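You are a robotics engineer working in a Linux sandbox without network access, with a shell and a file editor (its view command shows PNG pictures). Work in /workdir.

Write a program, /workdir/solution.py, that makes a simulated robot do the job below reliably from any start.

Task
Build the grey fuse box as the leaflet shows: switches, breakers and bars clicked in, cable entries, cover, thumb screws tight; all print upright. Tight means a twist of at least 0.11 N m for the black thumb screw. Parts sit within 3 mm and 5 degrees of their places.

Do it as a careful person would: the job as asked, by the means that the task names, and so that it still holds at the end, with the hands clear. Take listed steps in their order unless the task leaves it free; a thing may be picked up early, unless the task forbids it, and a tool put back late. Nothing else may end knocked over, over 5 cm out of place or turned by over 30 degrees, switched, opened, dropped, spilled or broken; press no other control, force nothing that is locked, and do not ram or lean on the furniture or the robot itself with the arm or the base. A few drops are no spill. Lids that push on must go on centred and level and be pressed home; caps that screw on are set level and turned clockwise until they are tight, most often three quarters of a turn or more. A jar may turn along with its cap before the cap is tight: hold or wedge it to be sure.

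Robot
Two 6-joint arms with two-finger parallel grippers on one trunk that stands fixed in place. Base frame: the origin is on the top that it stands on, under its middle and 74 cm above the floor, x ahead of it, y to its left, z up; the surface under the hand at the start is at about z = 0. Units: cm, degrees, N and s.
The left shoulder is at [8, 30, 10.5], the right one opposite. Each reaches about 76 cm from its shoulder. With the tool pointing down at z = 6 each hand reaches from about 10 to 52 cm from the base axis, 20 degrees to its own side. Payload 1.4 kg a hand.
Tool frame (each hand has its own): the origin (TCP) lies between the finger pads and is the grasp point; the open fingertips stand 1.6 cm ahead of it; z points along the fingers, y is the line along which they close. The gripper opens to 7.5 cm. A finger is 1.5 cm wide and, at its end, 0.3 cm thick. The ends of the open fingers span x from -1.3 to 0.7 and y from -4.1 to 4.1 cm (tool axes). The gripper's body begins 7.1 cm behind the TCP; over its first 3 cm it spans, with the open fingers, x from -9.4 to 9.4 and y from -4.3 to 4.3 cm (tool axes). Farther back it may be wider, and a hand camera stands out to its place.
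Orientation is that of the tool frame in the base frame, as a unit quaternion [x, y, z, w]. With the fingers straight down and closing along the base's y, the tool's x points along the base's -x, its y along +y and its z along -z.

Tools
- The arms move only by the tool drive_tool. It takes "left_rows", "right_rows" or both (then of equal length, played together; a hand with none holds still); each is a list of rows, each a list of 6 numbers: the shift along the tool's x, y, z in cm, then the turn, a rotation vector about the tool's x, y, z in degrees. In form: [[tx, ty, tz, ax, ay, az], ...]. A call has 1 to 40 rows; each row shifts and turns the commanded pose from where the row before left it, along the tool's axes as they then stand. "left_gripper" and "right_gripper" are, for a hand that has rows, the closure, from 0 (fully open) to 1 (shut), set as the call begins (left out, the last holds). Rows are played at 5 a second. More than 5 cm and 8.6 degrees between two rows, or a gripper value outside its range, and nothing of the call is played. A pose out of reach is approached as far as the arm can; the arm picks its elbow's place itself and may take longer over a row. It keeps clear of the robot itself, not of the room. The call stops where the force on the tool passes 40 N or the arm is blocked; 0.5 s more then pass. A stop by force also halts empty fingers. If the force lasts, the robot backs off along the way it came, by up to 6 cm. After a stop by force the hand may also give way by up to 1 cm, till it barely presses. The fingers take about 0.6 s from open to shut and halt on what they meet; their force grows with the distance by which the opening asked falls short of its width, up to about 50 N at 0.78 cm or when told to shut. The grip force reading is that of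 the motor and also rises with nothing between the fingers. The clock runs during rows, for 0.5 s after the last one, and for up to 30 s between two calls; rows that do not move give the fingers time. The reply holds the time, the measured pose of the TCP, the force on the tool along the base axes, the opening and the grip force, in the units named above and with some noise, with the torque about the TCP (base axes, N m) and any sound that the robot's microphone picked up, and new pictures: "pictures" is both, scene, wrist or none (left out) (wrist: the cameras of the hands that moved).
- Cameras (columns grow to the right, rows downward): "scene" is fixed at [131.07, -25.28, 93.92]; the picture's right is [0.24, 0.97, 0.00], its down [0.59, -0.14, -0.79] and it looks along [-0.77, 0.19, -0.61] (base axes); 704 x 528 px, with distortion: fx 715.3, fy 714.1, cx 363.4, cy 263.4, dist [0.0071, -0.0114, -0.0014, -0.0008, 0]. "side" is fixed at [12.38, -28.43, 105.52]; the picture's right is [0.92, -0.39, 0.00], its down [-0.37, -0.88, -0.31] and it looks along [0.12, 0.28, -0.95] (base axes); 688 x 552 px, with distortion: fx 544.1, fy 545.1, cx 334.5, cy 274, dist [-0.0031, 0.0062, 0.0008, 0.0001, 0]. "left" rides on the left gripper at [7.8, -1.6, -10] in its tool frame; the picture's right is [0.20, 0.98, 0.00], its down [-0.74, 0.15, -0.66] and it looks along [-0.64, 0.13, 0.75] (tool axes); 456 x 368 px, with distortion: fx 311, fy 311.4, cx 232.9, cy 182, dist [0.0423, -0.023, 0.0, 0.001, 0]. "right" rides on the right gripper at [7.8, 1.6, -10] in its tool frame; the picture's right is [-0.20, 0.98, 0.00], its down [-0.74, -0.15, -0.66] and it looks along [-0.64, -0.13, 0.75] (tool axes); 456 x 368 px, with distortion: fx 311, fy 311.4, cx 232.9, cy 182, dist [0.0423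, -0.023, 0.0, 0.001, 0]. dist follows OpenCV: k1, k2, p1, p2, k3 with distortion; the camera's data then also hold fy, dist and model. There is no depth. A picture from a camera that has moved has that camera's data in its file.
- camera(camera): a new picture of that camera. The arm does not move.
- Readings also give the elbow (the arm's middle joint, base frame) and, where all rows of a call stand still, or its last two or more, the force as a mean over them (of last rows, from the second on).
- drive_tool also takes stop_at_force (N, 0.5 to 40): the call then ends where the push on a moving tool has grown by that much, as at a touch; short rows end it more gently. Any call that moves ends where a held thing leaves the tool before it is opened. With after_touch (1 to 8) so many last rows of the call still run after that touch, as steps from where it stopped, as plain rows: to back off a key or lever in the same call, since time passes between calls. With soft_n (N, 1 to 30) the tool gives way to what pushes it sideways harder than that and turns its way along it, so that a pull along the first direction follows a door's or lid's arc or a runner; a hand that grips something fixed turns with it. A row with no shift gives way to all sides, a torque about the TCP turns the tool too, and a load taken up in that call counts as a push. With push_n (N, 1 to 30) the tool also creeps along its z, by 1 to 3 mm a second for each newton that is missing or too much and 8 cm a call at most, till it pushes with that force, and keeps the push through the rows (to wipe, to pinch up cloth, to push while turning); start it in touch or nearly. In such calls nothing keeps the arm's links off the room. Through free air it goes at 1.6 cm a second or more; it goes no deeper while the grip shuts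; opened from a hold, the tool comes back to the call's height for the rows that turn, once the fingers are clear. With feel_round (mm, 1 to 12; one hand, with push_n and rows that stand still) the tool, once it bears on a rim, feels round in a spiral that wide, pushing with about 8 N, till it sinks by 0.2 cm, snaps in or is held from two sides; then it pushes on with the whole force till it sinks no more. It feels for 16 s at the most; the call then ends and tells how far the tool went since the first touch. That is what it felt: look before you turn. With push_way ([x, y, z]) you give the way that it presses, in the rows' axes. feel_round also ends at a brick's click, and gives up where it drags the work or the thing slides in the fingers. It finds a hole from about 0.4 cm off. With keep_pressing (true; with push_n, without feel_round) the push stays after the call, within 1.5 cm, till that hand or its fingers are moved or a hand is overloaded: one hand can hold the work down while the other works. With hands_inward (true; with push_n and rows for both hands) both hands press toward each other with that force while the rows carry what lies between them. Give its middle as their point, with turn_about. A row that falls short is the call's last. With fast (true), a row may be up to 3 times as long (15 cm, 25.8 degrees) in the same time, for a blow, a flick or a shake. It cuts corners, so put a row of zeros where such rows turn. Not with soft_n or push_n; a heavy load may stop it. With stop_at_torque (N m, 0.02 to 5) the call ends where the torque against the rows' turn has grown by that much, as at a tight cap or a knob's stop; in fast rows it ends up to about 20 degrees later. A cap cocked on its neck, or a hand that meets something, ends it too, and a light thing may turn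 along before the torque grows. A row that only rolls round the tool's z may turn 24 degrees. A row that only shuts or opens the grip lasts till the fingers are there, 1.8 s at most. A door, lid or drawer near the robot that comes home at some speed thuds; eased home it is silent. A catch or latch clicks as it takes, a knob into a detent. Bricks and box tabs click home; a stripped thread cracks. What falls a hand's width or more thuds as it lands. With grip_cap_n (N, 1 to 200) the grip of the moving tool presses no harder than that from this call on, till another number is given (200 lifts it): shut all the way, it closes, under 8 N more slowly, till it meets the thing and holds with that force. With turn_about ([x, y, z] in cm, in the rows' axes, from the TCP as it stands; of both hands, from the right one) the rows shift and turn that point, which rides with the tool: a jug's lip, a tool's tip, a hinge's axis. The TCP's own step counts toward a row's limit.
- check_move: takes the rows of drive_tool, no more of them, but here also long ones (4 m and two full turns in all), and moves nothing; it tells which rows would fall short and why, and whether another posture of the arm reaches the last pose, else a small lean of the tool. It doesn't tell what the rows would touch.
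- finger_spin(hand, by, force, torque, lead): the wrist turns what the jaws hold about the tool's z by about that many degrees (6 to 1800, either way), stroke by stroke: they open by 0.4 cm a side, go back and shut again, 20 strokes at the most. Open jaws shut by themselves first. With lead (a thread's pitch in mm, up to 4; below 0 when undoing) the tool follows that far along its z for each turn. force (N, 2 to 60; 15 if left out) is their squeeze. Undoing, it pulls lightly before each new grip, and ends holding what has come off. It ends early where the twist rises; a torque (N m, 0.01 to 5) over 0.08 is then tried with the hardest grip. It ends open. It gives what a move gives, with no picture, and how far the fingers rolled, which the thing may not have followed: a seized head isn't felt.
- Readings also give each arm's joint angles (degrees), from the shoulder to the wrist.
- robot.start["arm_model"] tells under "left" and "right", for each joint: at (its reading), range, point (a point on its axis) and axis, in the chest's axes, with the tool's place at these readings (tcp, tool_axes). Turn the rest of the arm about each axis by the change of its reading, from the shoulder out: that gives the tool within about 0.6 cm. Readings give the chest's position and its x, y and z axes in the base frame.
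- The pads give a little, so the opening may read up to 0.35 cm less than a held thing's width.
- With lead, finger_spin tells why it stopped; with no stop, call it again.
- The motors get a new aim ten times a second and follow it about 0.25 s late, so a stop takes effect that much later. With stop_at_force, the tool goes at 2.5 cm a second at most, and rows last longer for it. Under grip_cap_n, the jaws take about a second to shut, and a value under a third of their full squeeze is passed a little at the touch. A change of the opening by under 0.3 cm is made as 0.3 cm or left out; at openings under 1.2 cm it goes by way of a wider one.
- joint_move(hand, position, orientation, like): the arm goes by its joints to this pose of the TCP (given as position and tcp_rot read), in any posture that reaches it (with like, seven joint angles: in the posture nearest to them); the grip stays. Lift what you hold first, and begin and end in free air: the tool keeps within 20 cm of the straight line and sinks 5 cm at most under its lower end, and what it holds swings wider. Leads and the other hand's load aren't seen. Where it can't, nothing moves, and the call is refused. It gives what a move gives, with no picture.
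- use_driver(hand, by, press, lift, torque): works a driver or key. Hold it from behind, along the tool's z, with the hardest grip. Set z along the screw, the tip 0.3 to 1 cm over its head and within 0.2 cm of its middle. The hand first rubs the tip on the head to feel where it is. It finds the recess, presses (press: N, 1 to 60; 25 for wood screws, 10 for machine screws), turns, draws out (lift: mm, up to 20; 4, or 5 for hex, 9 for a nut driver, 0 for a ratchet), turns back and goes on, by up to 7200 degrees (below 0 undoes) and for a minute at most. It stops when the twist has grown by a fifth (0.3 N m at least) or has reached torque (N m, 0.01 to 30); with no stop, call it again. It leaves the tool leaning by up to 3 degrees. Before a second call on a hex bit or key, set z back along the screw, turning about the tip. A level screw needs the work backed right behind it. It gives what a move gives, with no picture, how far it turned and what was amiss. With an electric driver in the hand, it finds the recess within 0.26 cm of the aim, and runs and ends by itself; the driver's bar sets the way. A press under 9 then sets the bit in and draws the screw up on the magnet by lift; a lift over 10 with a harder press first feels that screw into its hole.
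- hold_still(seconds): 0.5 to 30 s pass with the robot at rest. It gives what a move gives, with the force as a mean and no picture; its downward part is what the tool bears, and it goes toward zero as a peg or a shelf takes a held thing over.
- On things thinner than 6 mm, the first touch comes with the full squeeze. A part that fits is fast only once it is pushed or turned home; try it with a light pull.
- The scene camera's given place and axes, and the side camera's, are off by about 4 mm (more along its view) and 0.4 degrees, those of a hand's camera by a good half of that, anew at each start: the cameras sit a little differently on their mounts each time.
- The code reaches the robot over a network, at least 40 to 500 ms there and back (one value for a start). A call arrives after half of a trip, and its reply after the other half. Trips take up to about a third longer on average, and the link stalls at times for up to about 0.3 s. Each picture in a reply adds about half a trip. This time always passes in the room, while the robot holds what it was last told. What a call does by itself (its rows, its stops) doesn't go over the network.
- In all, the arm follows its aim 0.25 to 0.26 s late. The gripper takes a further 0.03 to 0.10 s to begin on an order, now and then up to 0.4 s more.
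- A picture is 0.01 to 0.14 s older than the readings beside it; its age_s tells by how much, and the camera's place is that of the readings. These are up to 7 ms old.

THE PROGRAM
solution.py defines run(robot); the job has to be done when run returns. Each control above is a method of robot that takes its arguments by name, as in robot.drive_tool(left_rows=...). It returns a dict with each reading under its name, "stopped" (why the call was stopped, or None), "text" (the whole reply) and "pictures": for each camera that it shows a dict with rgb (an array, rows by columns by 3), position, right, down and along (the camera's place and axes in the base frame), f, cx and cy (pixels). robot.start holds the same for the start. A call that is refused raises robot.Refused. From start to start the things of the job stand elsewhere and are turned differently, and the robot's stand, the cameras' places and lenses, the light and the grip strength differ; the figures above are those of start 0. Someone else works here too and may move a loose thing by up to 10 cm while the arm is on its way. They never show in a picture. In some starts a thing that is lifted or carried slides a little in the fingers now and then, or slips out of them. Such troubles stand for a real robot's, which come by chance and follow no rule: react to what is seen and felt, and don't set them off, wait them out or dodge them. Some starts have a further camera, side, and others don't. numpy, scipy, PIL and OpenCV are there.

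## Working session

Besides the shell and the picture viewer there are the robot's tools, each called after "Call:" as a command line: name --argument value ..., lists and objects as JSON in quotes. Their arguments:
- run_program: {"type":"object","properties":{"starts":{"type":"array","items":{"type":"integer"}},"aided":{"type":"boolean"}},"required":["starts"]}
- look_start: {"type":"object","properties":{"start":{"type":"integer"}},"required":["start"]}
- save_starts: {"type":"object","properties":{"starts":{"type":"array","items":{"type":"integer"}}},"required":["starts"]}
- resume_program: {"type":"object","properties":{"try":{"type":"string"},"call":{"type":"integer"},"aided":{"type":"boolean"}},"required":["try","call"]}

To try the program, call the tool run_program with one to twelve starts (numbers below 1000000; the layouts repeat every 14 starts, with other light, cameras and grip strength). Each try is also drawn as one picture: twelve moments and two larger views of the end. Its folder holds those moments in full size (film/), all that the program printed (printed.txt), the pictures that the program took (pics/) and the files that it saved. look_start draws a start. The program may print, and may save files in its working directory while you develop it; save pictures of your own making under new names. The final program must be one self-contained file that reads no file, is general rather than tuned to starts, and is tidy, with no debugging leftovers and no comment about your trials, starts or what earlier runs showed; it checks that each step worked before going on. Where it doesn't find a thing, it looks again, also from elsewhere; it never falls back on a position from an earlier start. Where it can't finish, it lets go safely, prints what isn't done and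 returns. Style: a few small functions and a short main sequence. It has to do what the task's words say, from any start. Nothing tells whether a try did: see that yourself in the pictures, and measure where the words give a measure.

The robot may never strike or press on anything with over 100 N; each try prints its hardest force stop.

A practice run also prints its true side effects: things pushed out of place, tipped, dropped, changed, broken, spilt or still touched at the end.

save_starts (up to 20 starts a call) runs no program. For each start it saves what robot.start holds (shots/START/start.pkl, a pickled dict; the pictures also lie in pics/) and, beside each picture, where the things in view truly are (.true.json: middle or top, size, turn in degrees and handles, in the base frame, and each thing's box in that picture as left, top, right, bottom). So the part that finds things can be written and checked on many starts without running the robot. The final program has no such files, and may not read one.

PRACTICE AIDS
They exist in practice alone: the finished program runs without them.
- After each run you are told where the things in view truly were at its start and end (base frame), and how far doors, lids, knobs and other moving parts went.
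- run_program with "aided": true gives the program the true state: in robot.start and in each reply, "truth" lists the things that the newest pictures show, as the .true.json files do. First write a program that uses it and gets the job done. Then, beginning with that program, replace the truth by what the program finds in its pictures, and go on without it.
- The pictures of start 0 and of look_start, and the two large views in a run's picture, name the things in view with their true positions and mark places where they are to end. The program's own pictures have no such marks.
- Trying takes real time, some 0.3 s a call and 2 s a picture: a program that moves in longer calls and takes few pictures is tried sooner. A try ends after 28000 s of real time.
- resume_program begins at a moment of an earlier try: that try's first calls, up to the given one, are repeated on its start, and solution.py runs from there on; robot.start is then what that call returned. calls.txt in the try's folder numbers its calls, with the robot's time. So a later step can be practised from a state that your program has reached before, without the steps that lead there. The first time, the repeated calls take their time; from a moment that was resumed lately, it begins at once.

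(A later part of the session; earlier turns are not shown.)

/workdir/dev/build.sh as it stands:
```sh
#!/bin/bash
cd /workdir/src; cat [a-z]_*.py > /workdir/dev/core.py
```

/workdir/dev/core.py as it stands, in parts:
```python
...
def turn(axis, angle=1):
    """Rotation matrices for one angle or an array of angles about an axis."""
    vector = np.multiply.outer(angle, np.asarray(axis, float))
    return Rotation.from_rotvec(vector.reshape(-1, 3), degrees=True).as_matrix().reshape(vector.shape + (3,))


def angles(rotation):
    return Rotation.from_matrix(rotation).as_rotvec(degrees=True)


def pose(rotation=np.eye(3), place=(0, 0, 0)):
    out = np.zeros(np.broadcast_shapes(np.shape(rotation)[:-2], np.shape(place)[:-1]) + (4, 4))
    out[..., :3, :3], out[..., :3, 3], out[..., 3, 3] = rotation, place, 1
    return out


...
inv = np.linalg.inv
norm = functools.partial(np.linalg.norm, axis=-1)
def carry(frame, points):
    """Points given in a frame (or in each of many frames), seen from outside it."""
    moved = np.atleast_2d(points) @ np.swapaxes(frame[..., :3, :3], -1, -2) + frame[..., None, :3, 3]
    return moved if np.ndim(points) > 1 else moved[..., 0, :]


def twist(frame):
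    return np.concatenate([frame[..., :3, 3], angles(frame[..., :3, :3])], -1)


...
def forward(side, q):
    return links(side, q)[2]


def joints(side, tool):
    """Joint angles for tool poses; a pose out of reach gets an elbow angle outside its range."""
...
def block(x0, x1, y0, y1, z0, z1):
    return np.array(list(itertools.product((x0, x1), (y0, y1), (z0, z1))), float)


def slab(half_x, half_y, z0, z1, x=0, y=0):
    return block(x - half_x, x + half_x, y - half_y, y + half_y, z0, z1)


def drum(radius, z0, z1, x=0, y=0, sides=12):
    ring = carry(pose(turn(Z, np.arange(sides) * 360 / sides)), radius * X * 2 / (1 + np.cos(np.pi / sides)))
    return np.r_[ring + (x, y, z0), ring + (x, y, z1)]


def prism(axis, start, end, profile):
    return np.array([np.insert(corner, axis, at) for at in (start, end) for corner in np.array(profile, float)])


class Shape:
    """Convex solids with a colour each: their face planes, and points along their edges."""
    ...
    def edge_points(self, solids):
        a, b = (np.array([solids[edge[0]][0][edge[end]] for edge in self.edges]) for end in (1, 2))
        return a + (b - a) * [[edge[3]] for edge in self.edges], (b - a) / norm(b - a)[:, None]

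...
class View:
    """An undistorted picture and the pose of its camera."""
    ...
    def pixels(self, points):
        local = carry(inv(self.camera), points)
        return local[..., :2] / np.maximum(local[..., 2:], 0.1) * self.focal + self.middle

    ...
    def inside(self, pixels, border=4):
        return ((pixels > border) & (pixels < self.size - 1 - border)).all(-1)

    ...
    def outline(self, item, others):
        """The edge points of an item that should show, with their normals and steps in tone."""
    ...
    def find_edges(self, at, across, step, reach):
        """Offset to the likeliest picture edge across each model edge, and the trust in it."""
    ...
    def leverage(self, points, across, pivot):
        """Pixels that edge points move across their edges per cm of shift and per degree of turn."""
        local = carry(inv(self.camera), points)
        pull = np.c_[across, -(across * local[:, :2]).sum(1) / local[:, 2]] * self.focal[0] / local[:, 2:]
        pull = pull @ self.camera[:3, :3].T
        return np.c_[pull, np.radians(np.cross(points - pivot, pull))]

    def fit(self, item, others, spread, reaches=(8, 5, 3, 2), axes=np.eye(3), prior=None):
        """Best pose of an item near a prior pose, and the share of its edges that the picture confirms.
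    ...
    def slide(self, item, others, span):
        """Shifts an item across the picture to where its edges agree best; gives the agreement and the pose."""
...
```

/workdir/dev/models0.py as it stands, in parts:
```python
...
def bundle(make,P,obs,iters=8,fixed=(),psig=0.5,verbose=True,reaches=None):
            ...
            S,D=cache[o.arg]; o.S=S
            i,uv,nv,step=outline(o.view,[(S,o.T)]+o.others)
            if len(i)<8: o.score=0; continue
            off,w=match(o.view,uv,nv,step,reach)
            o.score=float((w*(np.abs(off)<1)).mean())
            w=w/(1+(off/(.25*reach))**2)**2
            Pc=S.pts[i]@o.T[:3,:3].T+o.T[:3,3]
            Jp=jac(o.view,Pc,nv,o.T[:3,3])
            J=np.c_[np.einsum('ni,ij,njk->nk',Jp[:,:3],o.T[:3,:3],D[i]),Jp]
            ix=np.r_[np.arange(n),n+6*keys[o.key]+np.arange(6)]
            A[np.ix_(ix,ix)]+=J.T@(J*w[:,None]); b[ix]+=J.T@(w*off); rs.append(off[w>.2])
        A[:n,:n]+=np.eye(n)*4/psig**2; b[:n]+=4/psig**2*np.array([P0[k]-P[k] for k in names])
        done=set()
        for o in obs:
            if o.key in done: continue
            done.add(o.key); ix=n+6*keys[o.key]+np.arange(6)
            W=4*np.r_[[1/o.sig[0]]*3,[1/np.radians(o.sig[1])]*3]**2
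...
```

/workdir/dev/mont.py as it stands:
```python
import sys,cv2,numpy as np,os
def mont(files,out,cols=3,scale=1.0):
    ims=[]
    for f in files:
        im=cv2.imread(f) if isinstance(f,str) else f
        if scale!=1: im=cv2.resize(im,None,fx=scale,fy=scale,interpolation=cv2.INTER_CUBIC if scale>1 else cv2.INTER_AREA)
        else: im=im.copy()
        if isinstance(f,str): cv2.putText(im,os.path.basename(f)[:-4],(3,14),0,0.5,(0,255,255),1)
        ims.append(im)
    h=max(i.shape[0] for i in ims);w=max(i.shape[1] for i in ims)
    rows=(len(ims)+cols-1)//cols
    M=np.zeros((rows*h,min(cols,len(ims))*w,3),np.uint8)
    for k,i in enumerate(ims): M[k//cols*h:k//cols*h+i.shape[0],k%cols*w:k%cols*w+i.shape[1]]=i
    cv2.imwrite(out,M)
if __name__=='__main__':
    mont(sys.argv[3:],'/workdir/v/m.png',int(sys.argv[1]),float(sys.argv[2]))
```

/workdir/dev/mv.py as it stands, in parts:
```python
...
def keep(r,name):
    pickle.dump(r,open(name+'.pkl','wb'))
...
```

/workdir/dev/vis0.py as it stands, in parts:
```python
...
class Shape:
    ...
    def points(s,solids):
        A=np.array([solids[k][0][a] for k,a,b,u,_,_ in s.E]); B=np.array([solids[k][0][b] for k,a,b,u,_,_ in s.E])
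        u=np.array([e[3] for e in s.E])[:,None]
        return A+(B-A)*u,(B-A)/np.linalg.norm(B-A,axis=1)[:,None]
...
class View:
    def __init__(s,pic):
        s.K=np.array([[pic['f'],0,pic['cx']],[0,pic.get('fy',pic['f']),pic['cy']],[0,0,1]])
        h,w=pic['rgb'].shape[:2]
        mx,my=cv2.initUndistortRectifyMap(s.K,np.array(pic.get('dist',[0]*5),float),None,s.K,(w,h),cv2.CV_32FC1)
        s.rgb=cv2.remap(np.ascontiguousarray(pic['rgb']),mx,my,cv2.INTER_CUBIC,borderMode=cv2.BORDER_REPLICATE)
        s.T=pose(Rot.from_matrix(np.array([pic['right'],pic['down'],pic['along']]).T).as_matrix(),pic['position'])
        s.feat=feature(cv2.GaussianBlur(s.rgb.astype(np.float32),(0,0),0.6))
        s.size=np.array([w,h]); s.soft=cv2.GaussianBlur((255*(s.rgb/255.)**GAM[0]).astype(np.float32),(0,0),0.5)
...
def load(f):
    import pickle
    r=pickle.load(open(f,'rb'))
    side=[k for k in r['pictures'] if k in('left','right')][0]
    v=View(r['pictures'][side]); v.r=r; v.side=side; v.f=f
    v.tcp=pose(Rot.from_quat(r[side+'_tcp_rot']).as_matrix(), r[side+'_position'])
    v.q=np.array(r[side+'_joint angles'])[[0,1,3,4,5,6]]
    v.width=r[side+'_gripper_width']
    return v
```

```bash
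cd /workdir/dev; cat > dv.py <<'E'
"""dev helpers"""
from core import *
import pickle,glob,json,collections,time
from mont import mont
np.set_printoptions(precision=2,suppress=True,linewidth=220)
NS=SimpleNamespace
def read_tool(r,side): return pose(Rotation.from_quat(r[side+'_tcp_rot']).as_matrix(),r[side+'_position'])
def read_cam(p): return pose(Rotation.from_matrix(np.array([p['right'],p['down'],p['along']]).T).as_matrix(),p['position'])
@functools.cache
def alltruth(s):
    T={}
    for f in glob.glob(f'/workdir/shots/{s%14}/pics/*.true.json'):
        for t in json.load(open(f))['things']: T[t['name'],tuple(t['centre'])]=t
    return list(T.values())
def draw(view,items,others=(),scale=2,img=None,colr=(255,0,255)):
    if img is None: img=cv2.resize(view.rgb[...,::-1],None,fx=scale,fy=scale,interpolation=cv2.INTER_CUBIC)
    for k,it in enumerate(items):
        for p in view.outline(it,[o for o in items if o is not it]+list(others))[1]:
            cv2.circle(img,tuple(np.round(((p+.5)*scale-.5)*8).astype(int)),6,colr,-1,cv2.LINE_AA,3)
    return img
def crop(view,item,others=(),size=400,pad=1.15,text=''):
    c=carry(item[1],item[0].centre); uv=view.pixels(c); r=item[0].radius*pad*311/((c-view.camera[:3,3])@view.camera[:3,2])
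    k=size/2/r; M=np.array([[-k,0,size/2+uv[0]*k],[0,-k,size/2+uv[1]*k]])
    im=cv2.warpAffine(view.rgb[...,::-1],M,(size,size),flags=cv2.INTER_CUBIC)
    im=(255*(im/255.)**.75).astype(np.uint8)
    for p in view.outline(item,list(others))[1]:
        cv2.circle(im,tuple(np.round((M@np.r_[p,1])*8).astype(int)),7,(255,0,255),-1,cv2.LINE_AA,3)
    cv2.putText(im,text,(2,12),0,.4,(0,255,255),1)
    return im
def bundle(make,P,obs,reaches=(5,4,3,3,2,2,2,2),fixed=(),psig=.5):
    P=dict(P);P0=dict(P);names=[k for k in P if k not in fixed];n=len(names)
    for reach in reaches:
        cache={};A=np.eye(n)*4/psig**2;b=4/psig**2*np.array([P0[k]-P[k] for k in names]);keep=[];rs=[]
        for o in obs:
            if o.arg not in cache:
                S=Shape(make(NS(**P),*o.arg))
                cache[o.arg]=(S,np.stack([(S.edge_points(make(NS(**{**P,k:P[k]+1e-3}),*o.arg))[0]-S.points)/1e-3 for k in names],-1))
            o.S,D=cache[o.arg]
            i,at,ac,st=o.view.outline((o.S,o.T),o.others)
            if len(i)<12: o.score=0; continue
            off,w=o.view.find_edges(at,ac,st,reach); o.score=float((w*(abs(off)<1)).mean())
            w=w/(1+(off/(.25*reach))**2)**2; rs.append(off[w>.2])
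            c=carry(o.T,o.S.centre); Jp=o.view.leverage(carry(o.T,o.S.points[i]),ac,c)
            Jm=np.einsum('ni,ij,njk->nk',Jp[:,:3],o.T[:3,:3],D[i])
            W=np.diag(4/np.array(o.sig,float)**2); e=np.r_[carry(o.T0,o.S.centre)-c,angles(o.T0[:3,:3]@o.T[:3,:3].T)]
            H=np.linalg.inv(Jp.T*w@Jp+W);B=Jm.T*w@Jp;g=Jp.T*w@off+W@e
            A+=Jm.T*w@Jm-B@H@B.T; b+=Jm.T*w@off-B@H@g; keep.append((o,H,B,g,c))
        d=np.linalg.solve(A,b)
        for k,x in zip(names,d): P[k]+=x
        for o,H,B,g,c in keep:
            m=H@(g-B.T@d); o.T=pose(turn(m[3:]),c+m[:3])@pose(place=-c)@o.T
    print('rms %.2f score %.2f n %d'%(np.concatenate(rs).std(),np.mean([o.score for o in obs]),len(obs)),{k:round(float(v),2) for k,v in P.items()})
    return P
E
cat > oldviews.py <<'E'
from dv import *
GREY=(190,188,180);DARK=(70,70,70);BLACK=(45,45,45);WHITE=(235,230,215);STEEL=(225,225,225)
BLUE=(50,100,200);GREEN=(45,135,55);YELLOW=(230,185,35);RED=(200,40,40);BRASS=(210,150,40)
from fitbox import FING as F0
FING=Shape(F0.solids)
def views():
    obs=pickle.load(open('boxobs.pkl','rb')); G=collections.defaultdict(list); C={}
    for f,side,q,camT,tcp,W,T,sc in obs:
        if sc>.5: G[f.split('/')[2],side].append((joints(side,tcp),inv(tcp)@camT,W,T))
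    for (run,side),L in G.items():
        def res(x):
            o=[twist(inv(W)@forward(side,q+x)@M@T)/([.2]*3+[.5]*3) for q,M,W,T in L]
            return np.r_[np.ravel(o),x/3]
        C[run,side]=least_squares(res,np.zeros(6),loss='soft_l1').x
    for f in sorted(glob.glob('../runs/00[45]_start*/s*.pkl')):
        if f.endswith('000.pkl'): continue
        r=pickle.load(open(f,'rb')); side=[k for k in r['pictures'] if k in('left','right')][0]; run=f.split('/')[2]
        tcp=read_tool(r,side); true=forward(side,joints(side,tcp)+C[run,side])
        v=View(r['pictures'][side],true@inv(tcp)@read_cam(r['pictures'][side]))
        v.fing=(FING,true); v.s=int(run[9:]); v.name=run[9:]+':'+f[-7:-4]
        yield v
def seek(v,S,t,rests,span=14):
    c=np.array(t['centre']); uv=v.pixels(c)
    if not v.inside(uv,10) or uv[1]>200 or norm(c-v.camera[:3,3])>36: return
    H=[]
    for R in rests:
        T=pose(R,c-R@S.centre); sc,T=v.slide((S,T),[v.fing],span); H.append((sc,T))
    H.sort(key=lambda h:-h[0])
    F=[v.fit((S,T),[v.fing],(1,1,1,3,3,10),(6,4,3,2,2)) for sc,T in H[:4]]
    return max(F,key=lambda f:f[1])
E
cat > fitparts.py <<'E'
from oldviews import *
import sys
def module(p,W,c):
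    w=W/2
    S=[(slab(w,p.L,p.cz,p.sh),GREY),(slab(w-p.ni,p.nw,p.sh,p.nz),GREY),(block(-w+p.tx,w-p.tx,p.ty0,p.ty1,p.nz,p.tz),c),(block(-w+p.lx,w-p.lx,p.ly0,p.ly1,p.nz-.1,p.nz+.01),c)]
    for s in (-1,1):
        S.append((prism(0,-w+p.fi,w-p.fi,[(s*p.L,0),(s*p.L,p.cz),(s*p.cw,p.cz),(s*p.cw,p.cc),(s*(p.cw+p.cy),0)]),GREY))
        S+=[(drum(p.sr,p.sh-.1,p.sh+.01,x,s*p.sy,8),(120,120,115)) for x in ((0,) if W<2 else (-p.sx,p.sx))]
    return S
PM=dict(L=4.2,sh=4.8,nw=2.25,nz=6.9,ni=.05,fi=.02,cw=1.8,cz=.7,cc=.35,cy=.35,tx=.3,ty0=-1.6,ty1=-.8,tz=7.6,ly0=-.5,ly1=2.15,lx=.1,sy=3.2,sr=.38,sx=.9)
def bar(p,c):
    return [(np.r_[slab(p.L-p.c,p.W-p.c,0,0)[::2],slab(p.L,p.W,p.cz,p.h)],c),(slab(p.bl,p.bw,p.h,p.bz),BRASS)]
PR=dict(L=3.5,W=.7,c=.15,cz=.2,h=1.6,bl=3.3,bw=.45,bz=2.45)
def entry(p):
    return [(block(-p.L,p.L,-p.W,-p.g,0,p.H),BLACK),(block(-p.L,p.L,p.g,p.W,0,p.H),BLACK),(slab(p.c,p.g,0,p.H),BLACK)]
PE=dict(g=.22,c=1.75,L=2.2,W=.7,H=2.8)
def screw(p):
    return [(drum(p.r,p.z1,p.top),BLACK),(drum(p.rc,p.z0,p.z1),BLACK),(drum(p.rs,0,p.z0,sides=8),(140,140,135))]
PS=dict(r=1.2,z1=2.0,rc=.65,z0=1.6,rs=.25,top=3.1)
def cover(p):
    X,Y=p.X,p.Y; z=p.H-p.t
    S=[(block(-X,X,-Y,p.wy0,z,p.H),WHITE),(block(-X,X,p.wy1,Y,z,p.H),WHITE),(block(-p.hx,p.hx,p.hy0,p.hy1,p.H,p.hz),WHITE),(prism(2,p.H-.1,p.H+.01,((-p.tw,p.ty0),(p.tw,p.ty0),(0,p.ty1))),(150,120,25))]
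    for s in (-1,1):
        S+=[(block(s*p.wx,s*X,p.wy0,p.wy1,z,p.H),WHITE),(block(s*X,s*(X-.3),-Y,Y,0,z),WHITE),(block(-X+.3,X-.3,s*Y,s*(Y-.3),0,z),WHITE),(drum(p.hr,p.H-.1,p.H+.01,s*p.px,s*p.py,8),BLACK)]
    return S
PC=dict(X=11.5,Y=9.5,H=2.8,wx=8.3,wy0=-2.4,wy1=2.4,t=.3,hx=3.5,hy0=-5,hy1=-4,hz=4.3,hr=.33,tw=1.3,ty0=-8.5,ty1=-6.2,px=9.5,py=7)
yaws=[turn(Z,a) for a in range(0,360,15)]
def rests(t):
    R=turn(Z,t['yaw'])
    if t['tilt']<8: return [R]
    if 'switch' in t['name']: return [y@turn(Y,s) for y in yaws for s in(-90,90)]
    if 'screw' in t['name']: return [y@turn(Y,t['tilt']) for y in yaws]
    return [R@turn(X,s*t['tilt']) for s in(-1,1)]
J={'switch':(module,PM,{'main':(3.5,RED),'trip':(3.5,BLACK)},('L',)),'breaker':(module,PM,{'blue circ':(1.7,BLUE),'yellow circ':(1.7,YELLOW)},('L','sx')),
'bar':(bar,PR,{'neutral':(BLUE,),'earth':(GREEN,)},('L',)),'entry':(entry,PE,{'entry':()},('L',)),'screw':(screw,PS,{'screw':()},('top',)),'cover':(cover,PC,{'cover':()},('X','px'))}
if __name__=='__main__':
  V=list(views())
  for job in sys.argv[1:]:
    make,P,args,fixed=J[job]; obs=[]
    for key,arg in args.items():
        S=Shape(make(NS(**P),*arg))
        for v in V:
            for t in alltruth(v.s):
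                if key in t['name'] and (r:=seek(v,S,t,rests(t))) and r[1]>.35:
                    obs.append(NS(view=v,T=r[0],T0=r[0].copy(),others=[v.fing],arg=arg,sig=(1,1,1,3,3,10)))
    P=bundle(make,P,obs,fixed=fixed); obs=[o for o in obs if o.score>.5]; P=bundle(make,P,obs,(3,2,2,2),fixed=fixed)
    obs.sort(key=lambda o:norm(o.T[:3,3]-o.view.camera[:3,3]))
    mont([crop(o.view,(o.S,o.T),o.others,text=o.view.name+' %.2f'%o.score) for o in obs[:12]],f'../v/{job}.png',4)
E
export OMP_NUM_THREADS=1; (time python fitparts.py switch bar screw > a.log 2>&1 &  python fitparts.py breaker entry cover > b.log 2>&1; wait); cat a.log b.log
```

```text
rms 0.22 score 0.65 n 49 {'L': 4.2, 'sh': 5.07, 'nw': 2.26, 'nz': 6.92, 'ni': 0.01, 'fi': -0.01, 'cw': 1.78, 'cz': 0.72, 'cc': 0.43, 'cy': 0.33, 'tx': 0.24, 'ty0': -1.46, 'ty1': -0.74, 'tz': 7.54, 'ly0': -0.34, 'ly1': 2.02, 'lx': 0.09, 'sy': 3.3, 'sr': 0.38, 'sx': 0.9}
rms 0.22 score 0.67 n 46 {'L': 4.2, 'sh': 5.09, 'nw': 2.26, 'nz': 6.93, 'ni': 0.01, 'fi': -0.01, 'cw': 1.79, 'cz': 0.72, 'cc': 0.43, 'cy': 0.33, 'tx': 0.23, 'ty0': -1.45, 'ty1': -0.74, 'tz': 7.54, 'ly0': -0.33, 'ly1': 2.03, 'lx': 0.1, 'sy': 3.3, 'sr': 0.38, 'sx': 0.9}
rms 0.22 score 0.78 n 63 {'L': 3.5, 'W': 0.7, 'c': 0.15, 'cz': 0.24, 'h': 1.8, 'bl': 3.29, 'bw': 0.43, 'bz': 2.57}
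rms 0.21 score 0.82 n 57 {'L': 3.5, 'W': 0.7, 'c': 0.16, 'cz': 0.24, 'h': 1.8, 'bl': 3.29, 'bw': 0.43, 'bz': 2.58}
rms 0.25 score 0.53 n 38 {'r': 1.19, 'z1': 1.93, 'rc': 0.68, 'z0': 1.54, 'rs': 0.23, 'top': 3.1}
rms 0.26 score 0.58 n 23 {'r': 1.19, 'z1': 1.92, 'rc': 0.68, 'z0': 1.53, 'rs': 0.23, 'top': 3.1}
rms 0.23 score 0.61 n 119 {'L': 4.2, 'sh': 5.09, 'nw': 2.28, 'nz': 6.93, 'ni': 0.05, 'fi': -0.01, 'cw': 1.79, 'cz': 0.69, 'cc': 0.46, 'cy': 0.34, 'tx': 0.24, 'ty0': -1.46, 'ty1': -0.74, 'tz': 7.54, 'ly0': -0.33, 'ly1': 2.03, 'lx': 0.1, 'sy': 3.3, 'sr': 0.37, 'sx': 0.9}
rms 0.23 score 0.62 n 110 {'L': 4.2, 'sh': 5.11, 'nw': 2.29, 'nz': 6.94, 'ni': 0.05, 'fi': -0.01, 'cw': 1.79, 'cz': 0.7, 'cc': 0.47, 'cy': 0.34, 'tx': 0.24, 'ty0': -1.45, 'ty1': -0.74, 'tz': 7.56, 'ly0': -0.33, 'ly1': 2.03, 'lx': 0.1, 'sy': 3.31, 'sr': 0.37, 'sx': 0.9}
rms 0.19 score 0.71 n 36 {'g': 0.22, 'c': 1.74, 'L': 2.2, 'W': 0.7, 'H': 2.78}
rms 0.19 score 0.75 n 32 {'g': 0.22, 'c': 1.74, 'L': 2.2, 'W': 0.7, 'H': 2.78}
rms 0.20 score 0.83 n 21 {'X': 11.5, 'Y': 9.46, 'H': 2.64, 'wx': 8.16, 'wy0': -2.34, 'wy1': 2.3, 't': -0.01, 'hx': 3.86, 'hy0': -5.12, 'hy1': -4.03, 'hz': 4.2, 'hr': 0.35, 'tw': 1.43, 'ty0': -8.65, 'ty1': -6.0, 'px': 9.5, 'py': 6.96}
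rms 0.20 score 0.83 n 21 {'X': 11.5, 'Y': 9.46, 'H': 2.63, 'wx': 8.16, 'wy0': -2.35, 'wy1': 2.29, 't': -0.01, 'hx': 3.92, 'hy0': -5.12, 'hy1': -4.03, 'hz': 4.2, 'hr': 0.35, 'tw': 1.43, 'ty0': -8.65, 'ty1': -6.0, 'px': 9.5, 'py': 6.96}
real	0m16.324s
user	0m15.663s
sys	0m0.603s
```

View /workdir/v/switch.png

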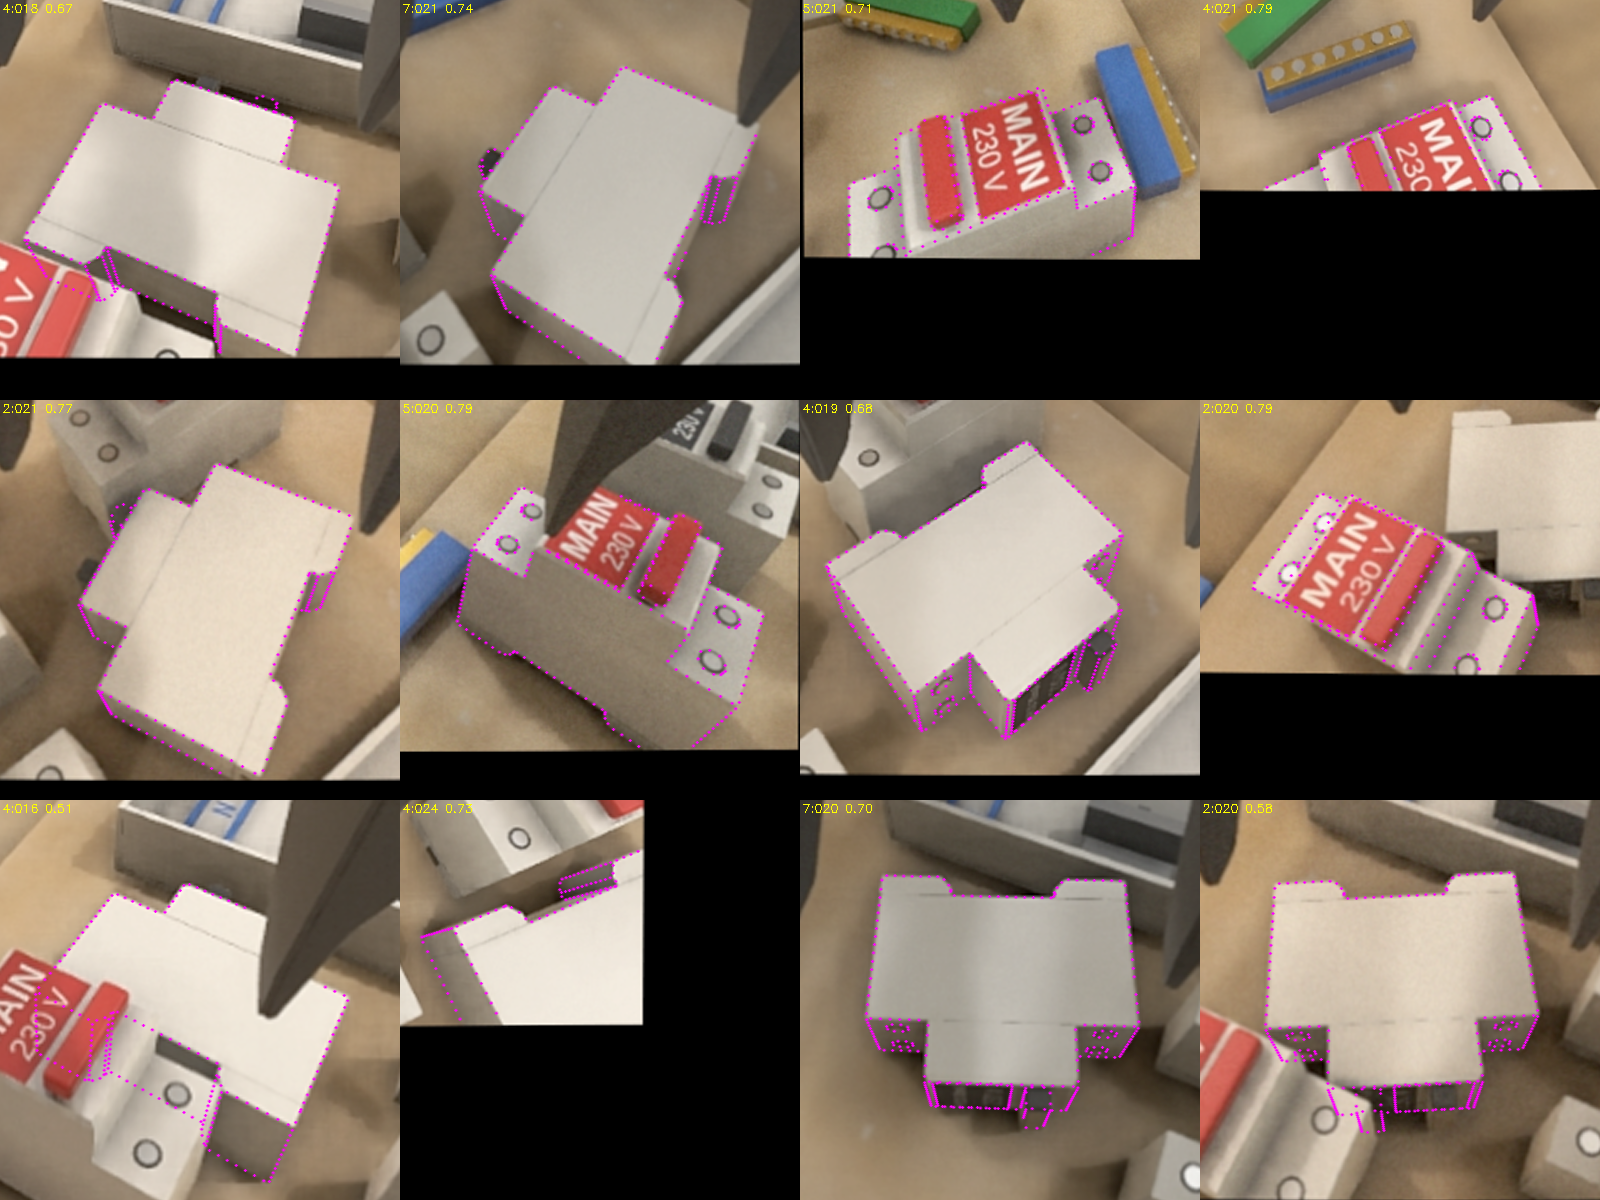

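View /workdir/v/entry.png

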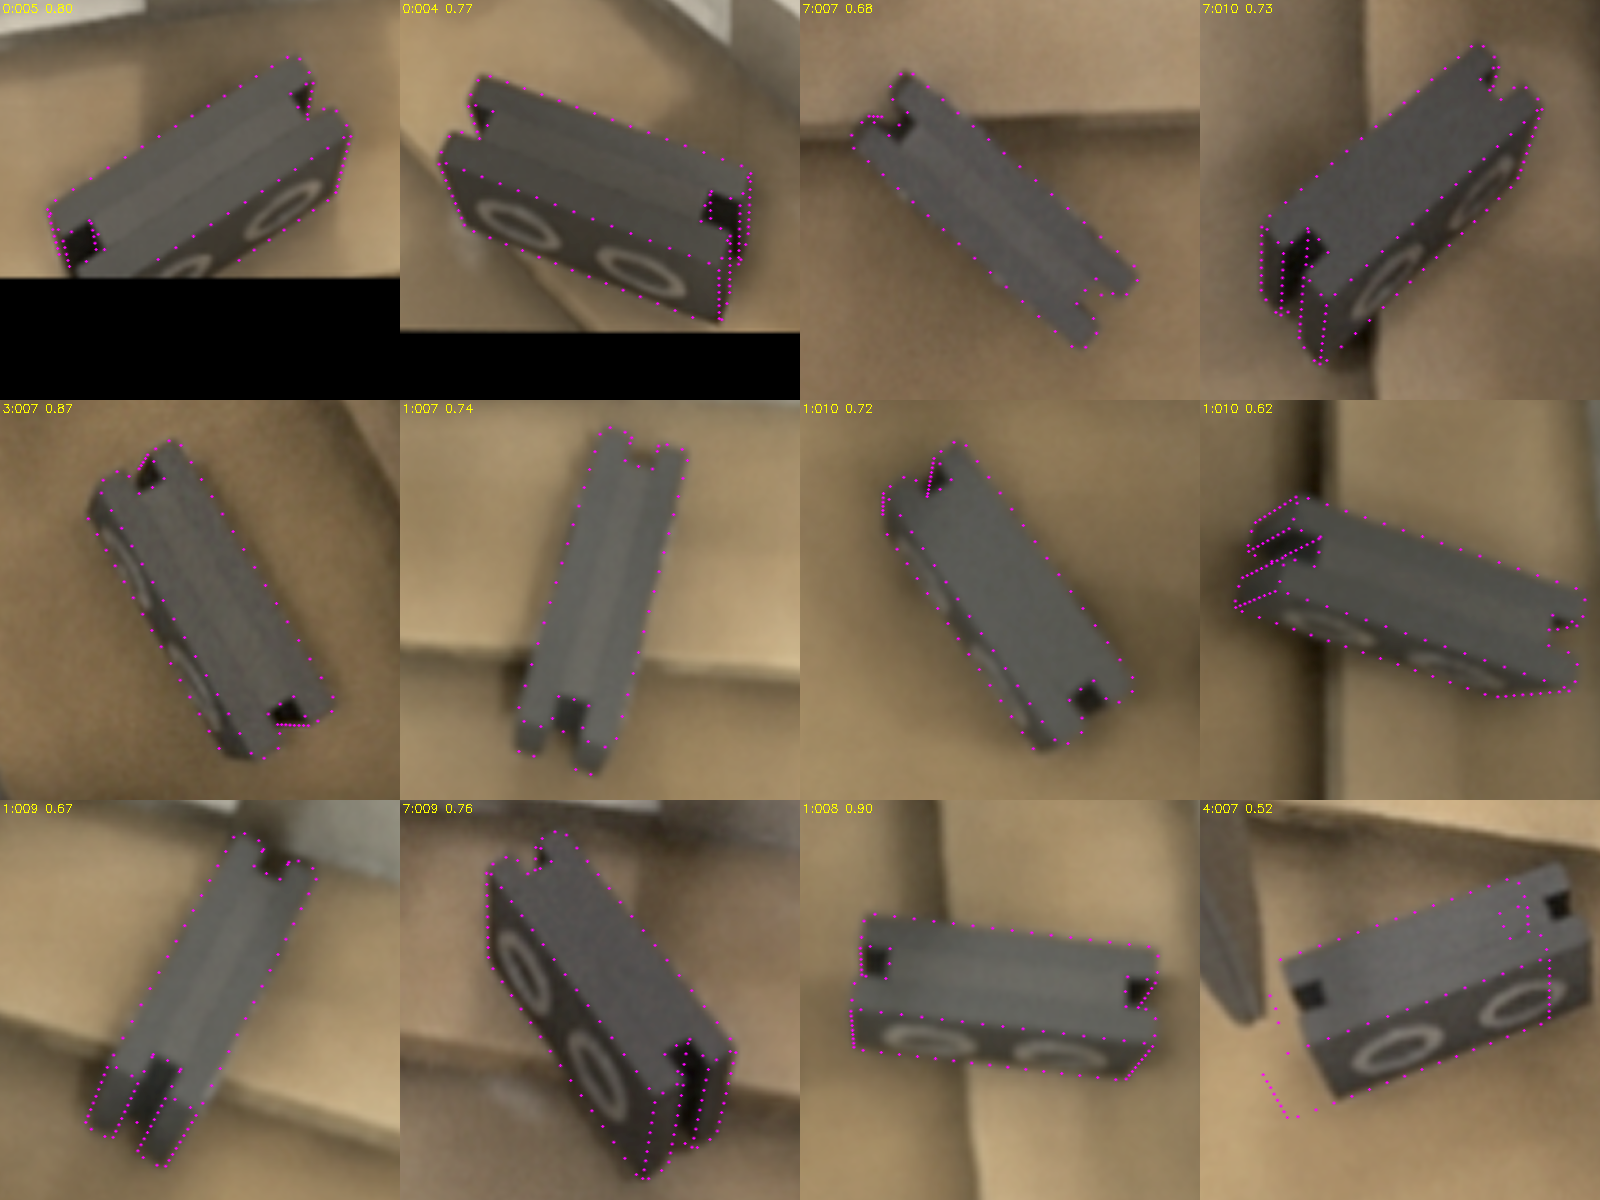

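View /workdir/v/cover.png

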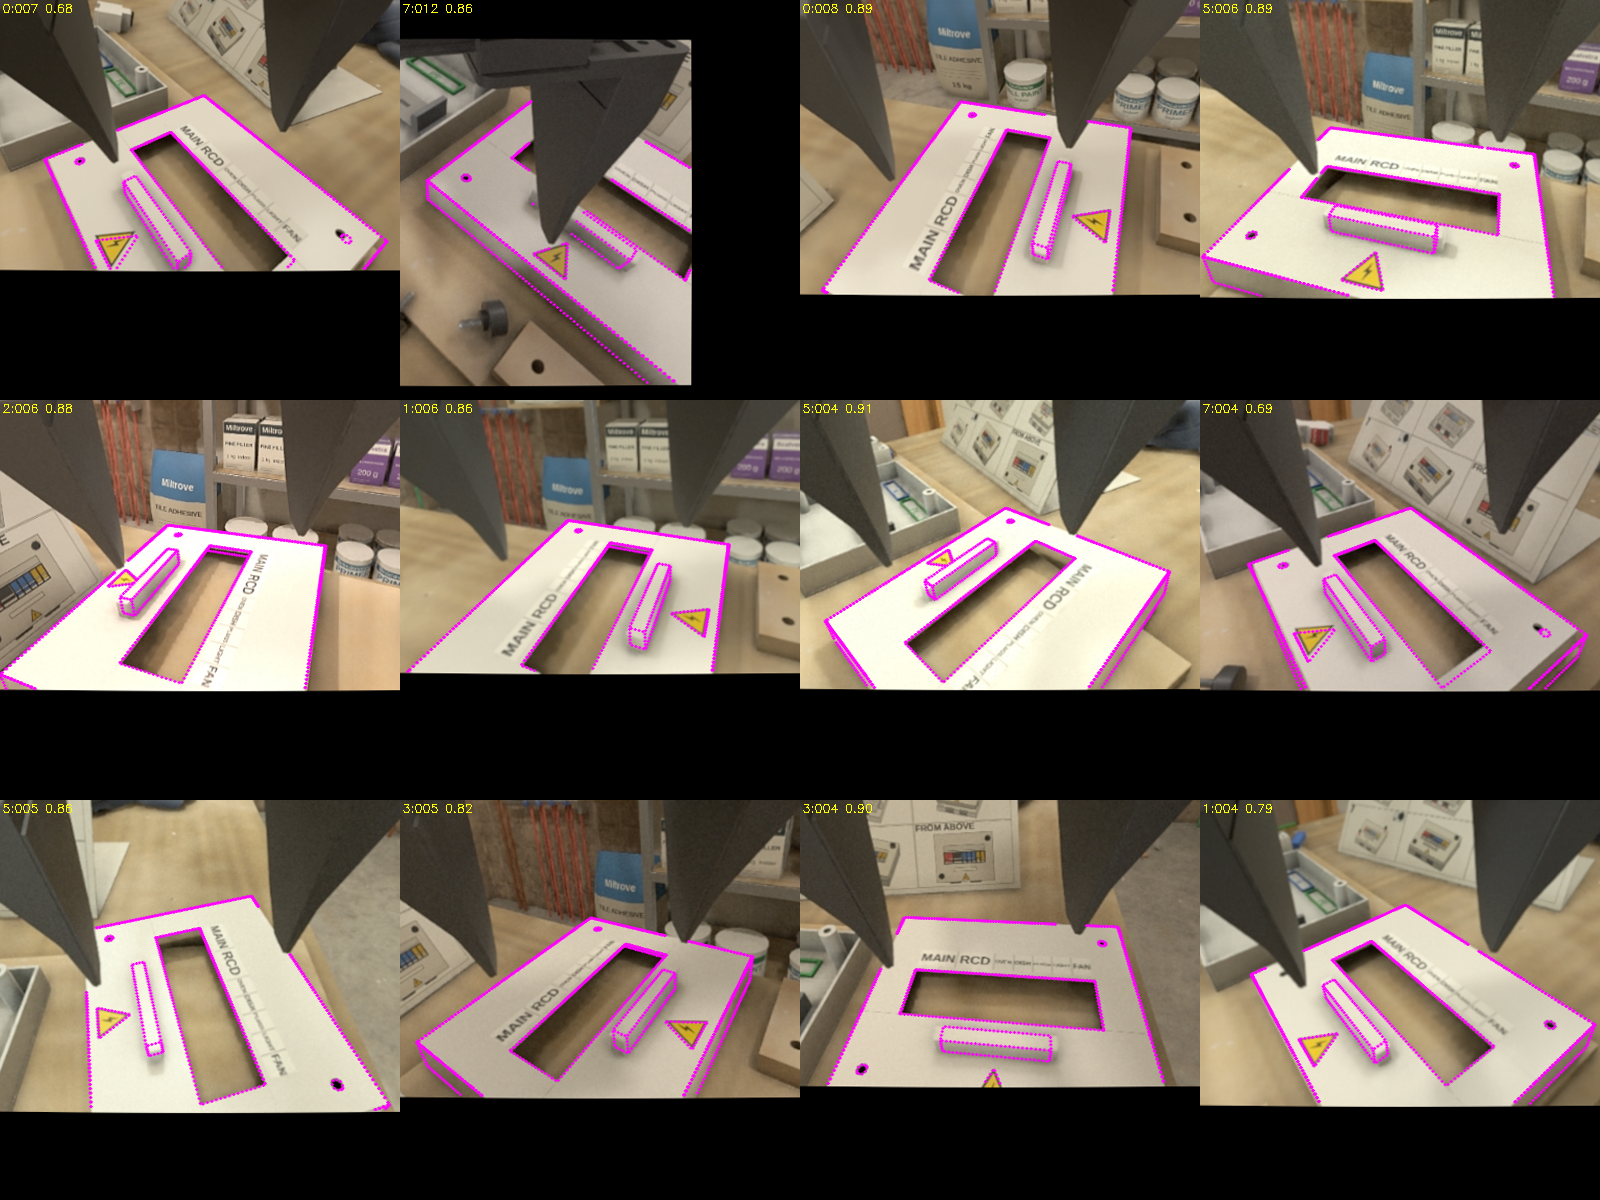

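```bash
cd /workdir/dev; export OMP_NUM_THREADS=1; sed -i 's/^PC=.*/PC=dict(X=11.5,Y=9.5,H=2.7,wx=8.2,wy0=-2.35,wy1=2.35,t=.3,hx=4.5,hy0=-5.1,hy1=-4.1,hz=4.3,hr=.33,tw=1.45,ty0=-8.65,ty1=-6,px=9.5,py=7)/; s/(.X.,.px.)/("X","Y","px","t")/; s/o.score>.5\]/o.score>(.8 if job=="cover" else .5)]/' fitparts.py; python fitparts.py cover; python - <<'E'
from mont import mont
import cv2
mont([cv2.imread('../v/cover.png')[:800:,:][:, :1200],cv2.imread('../v/screw.png')[:400,:1200],cv2.imread('../v/bar.png')[:400,:1200]],'../v/m.png',1)
import numpy as np
cv2.imwrite('../v/m.png',np.vstack([cv2.imread('../v/cover.png')[:300],cv2.imread('../v/screw.png')[:400],cv2.imread('../v/bar.png')[:400]]))
E
```

```text
rms 0.21 score 0.72 n 21 {'X': 11.5, 'Y': 9.5, 'H': 2.62, 'wx': 8.18, 'wy0': -2.37, 'wy1': 2.34, 't': 0.3, 'hx': 4.44, 'hy0': -5.13, 'hy1': -4.06, 'hz': 4.17, 'hr': 0.36, 'tw': 1.45, 'ty0': -8.69, 'ty1': -6.04, 'px': 9.5, 'py': 6.99}
rms 0.16 score 0.83 n 1 {'X': 11.5, 'Y': 9.5, 'H': 2.64, 'wx': 8.2, 'wy0': -2.38, 'wy1': 2.35, 't': 0.3, 'hx': 4.46, 'hy0': -5.13, 'hy1': -4.12, 'hz': 4.16, 'hr': 0.37, 'tw': 1.47, 'ty0': -8.73, 'ty1': -6.06, 'px': 9.5, 'py': 6.99}Traceback (most recent call last):
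  File "<stdin>", line 5, in <module>
    return _nx.concatenate(arrs, 0, dtype=dtype, casting=casting)
           ~~~~~~~~~~~~~~~^^^^^^^^^^^^^^^^^^^^^^^^^^^^^^^^^^^^^^^
ValueError: all the input array dimensions except for the concatenation axis must match exactly, but along dimension 1, the array at index 0 has size 400 and the array at index 1 has size 1600
```

View /workdir/v/m.png

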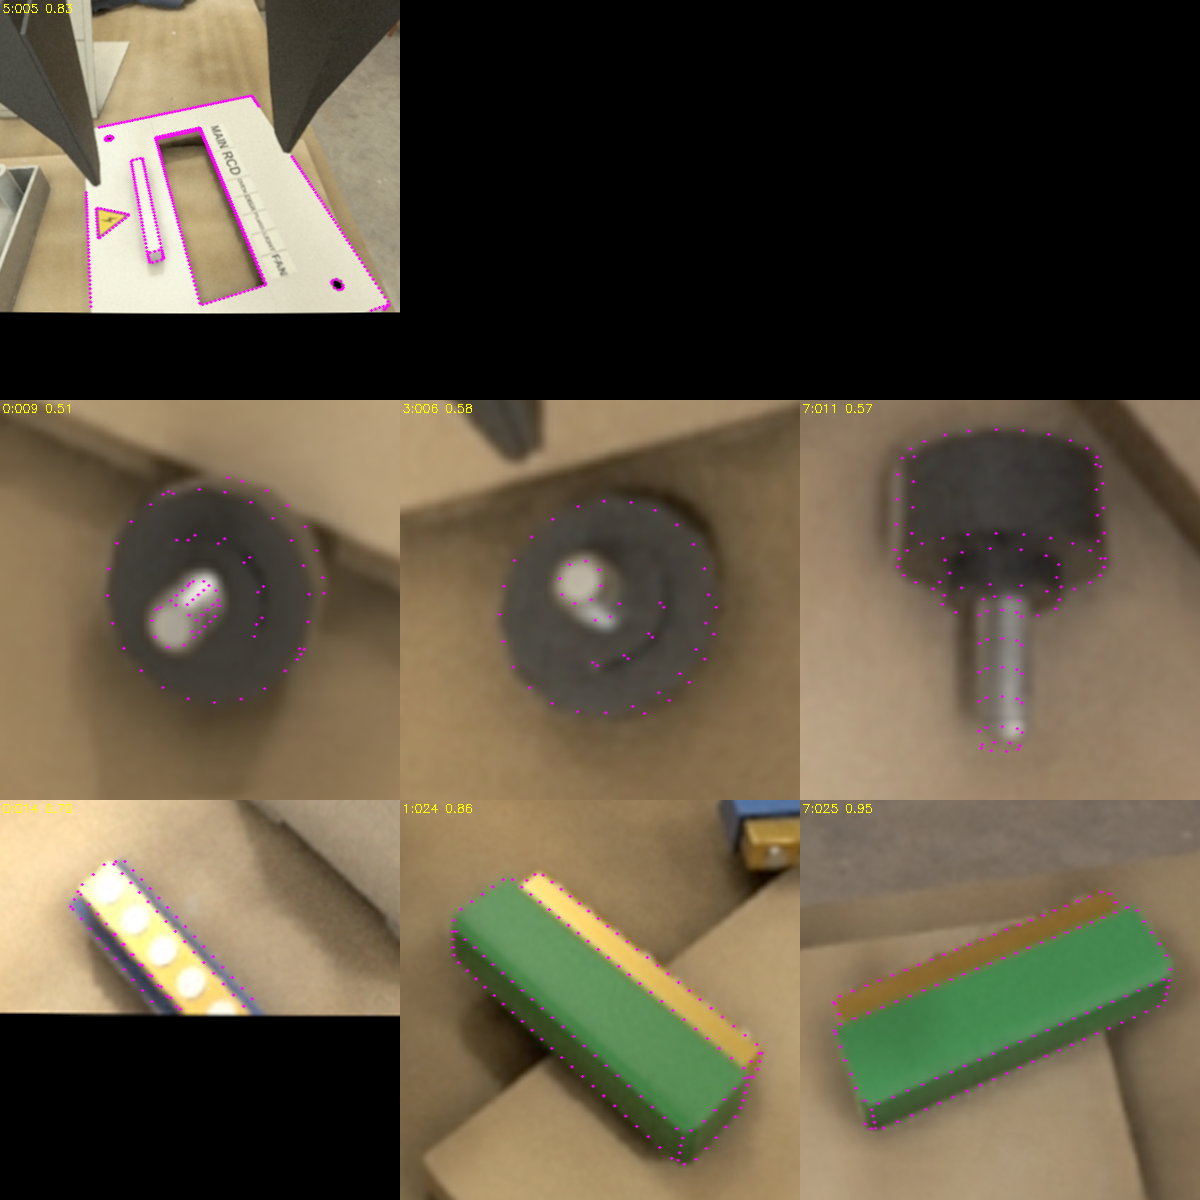

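```bash
cd /workdir/dev; export OMP_NUM_THREADS=1
cat > t.py <<'E'
from fitparts import *
S=Shape(entry(NS(**PE))); out=[]
for v in views():
    for t in alltruth(v.s):
        if 'entry' in t['name'] and (r:=seek(v,S,t,rests(t))) and r[1]>.35:
            d=r[0][:3,3]-v.camera[:3,3]; el=np.degrees(np.arctan2(-d[2],norm(d[:2])))
            v2=v; o=v.outline; v.outline=lambda *a:[[],[]]
            out.append((el-t['tilt'],crop(v,(S,r[0]),text=v.name+' t%d'%t['tilt']))); del v.outline
out.sort(key=lambda o:o[0]); mont([o[1] for o in out[:8]],'../v/m.png',4)
E
python t.py
```

```text
(no output)
```

View /workdir/v/m.png

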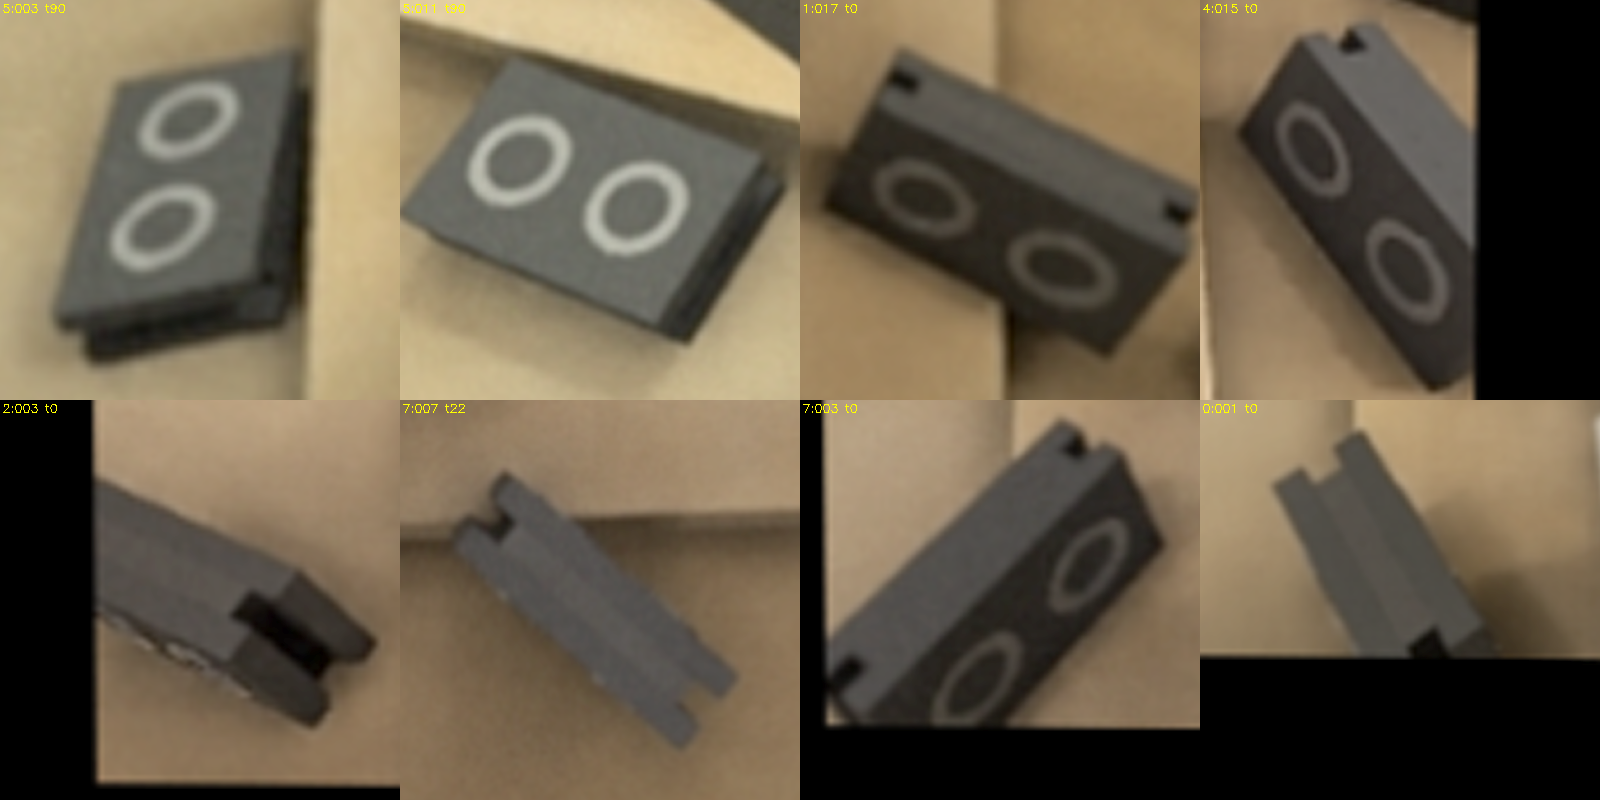

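```bash
cd /workdir/dev; export OMP_NUM_THREADS=1; cat > t.py <<'E'
from fitparts import *
def entry2(p):
    S=[(prism(1,-p.g,p.g,[(-p.c,p.H),(p.c,p.H),(p.c,p.kz),(-p.c,p.kz),(p.c-p.kx,0),(p.kx-p.c,0)]),(25,25,25))]
    S[0]=(S[0][0],BLACK)
    for s in(-1,1):
        S.append((prism(0,-p.L,p.L,[(s*p.W,0),(s*p.W,p.H),(s*p.g,p.H),(s*p.g,p.cz),(s*p.cy,0)]),BLACK))
        for x in(-p.rx,p.rx):
            S+=[(drum(r,s*.6,s*(p.W+h),x,p.rz)[:,[0,2,1]],c) for r,h,c in((p.ro,.005,(140,140,135)),(p.ri,.01,BLACK))]
    return S
P=dict(PE,kz=.4,kx=.15,cz=.5,cy=.42,rx=1,rz=1.4,ro=.7,ri=.5)
S=Shape(entry2(NS(**P))); obs=[]
for v in views():
    for t in alltruth(v.s):
        if 'entry' in t['name'] and t['tilt']<5 and (r:=seek(v,S,t,rests(t))) and r[1]>.35: obs.append(NS(view=v,T=r[0],T0=r[0].copy(),others=[v.fing],arg=(),sig=(1,1,1,2,2,10)))
P=bundle(entry2,P,obs,fixed=('L','H'));P=bundle(entry2,P,obs,(2,2,2,2),fixed=('L','H'))
obs.sort(key=lambda o:-o.score)
mont([crop(o.view,(o.S,o.T),o.others,text=o.view.name+' %.2f'%o.score) for o in obs[:8]],'../v/m.png',4)
E
python t.py
```

```text
rms 0.22 score 0.74 n 30 {'g': 0.22, 'c': 1.74, 'L': 2.2, 'W': 0.7, 'H': 2.8, 'kz': 0.4, 'kx': 0.01, 'cz': 0.38, 'cy': 0.39, 'rx': 1.02, 'rz': 1.35, 'ro': 0.74, 'ri': 0.42}
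rms 0.22 score 0.74 n 30 {'g': 0.22, 'c': 1.74, 'L': 2.2, 'W': 0.7, 'H': 2.8, 'kz': 0.4, 'kx': 0.0, 'cz': 0.35, 'cy': 0.41, 'rx': 1.02, 'rz': 1.35, 'ro': 0.74, 'ri': 0.42}
```

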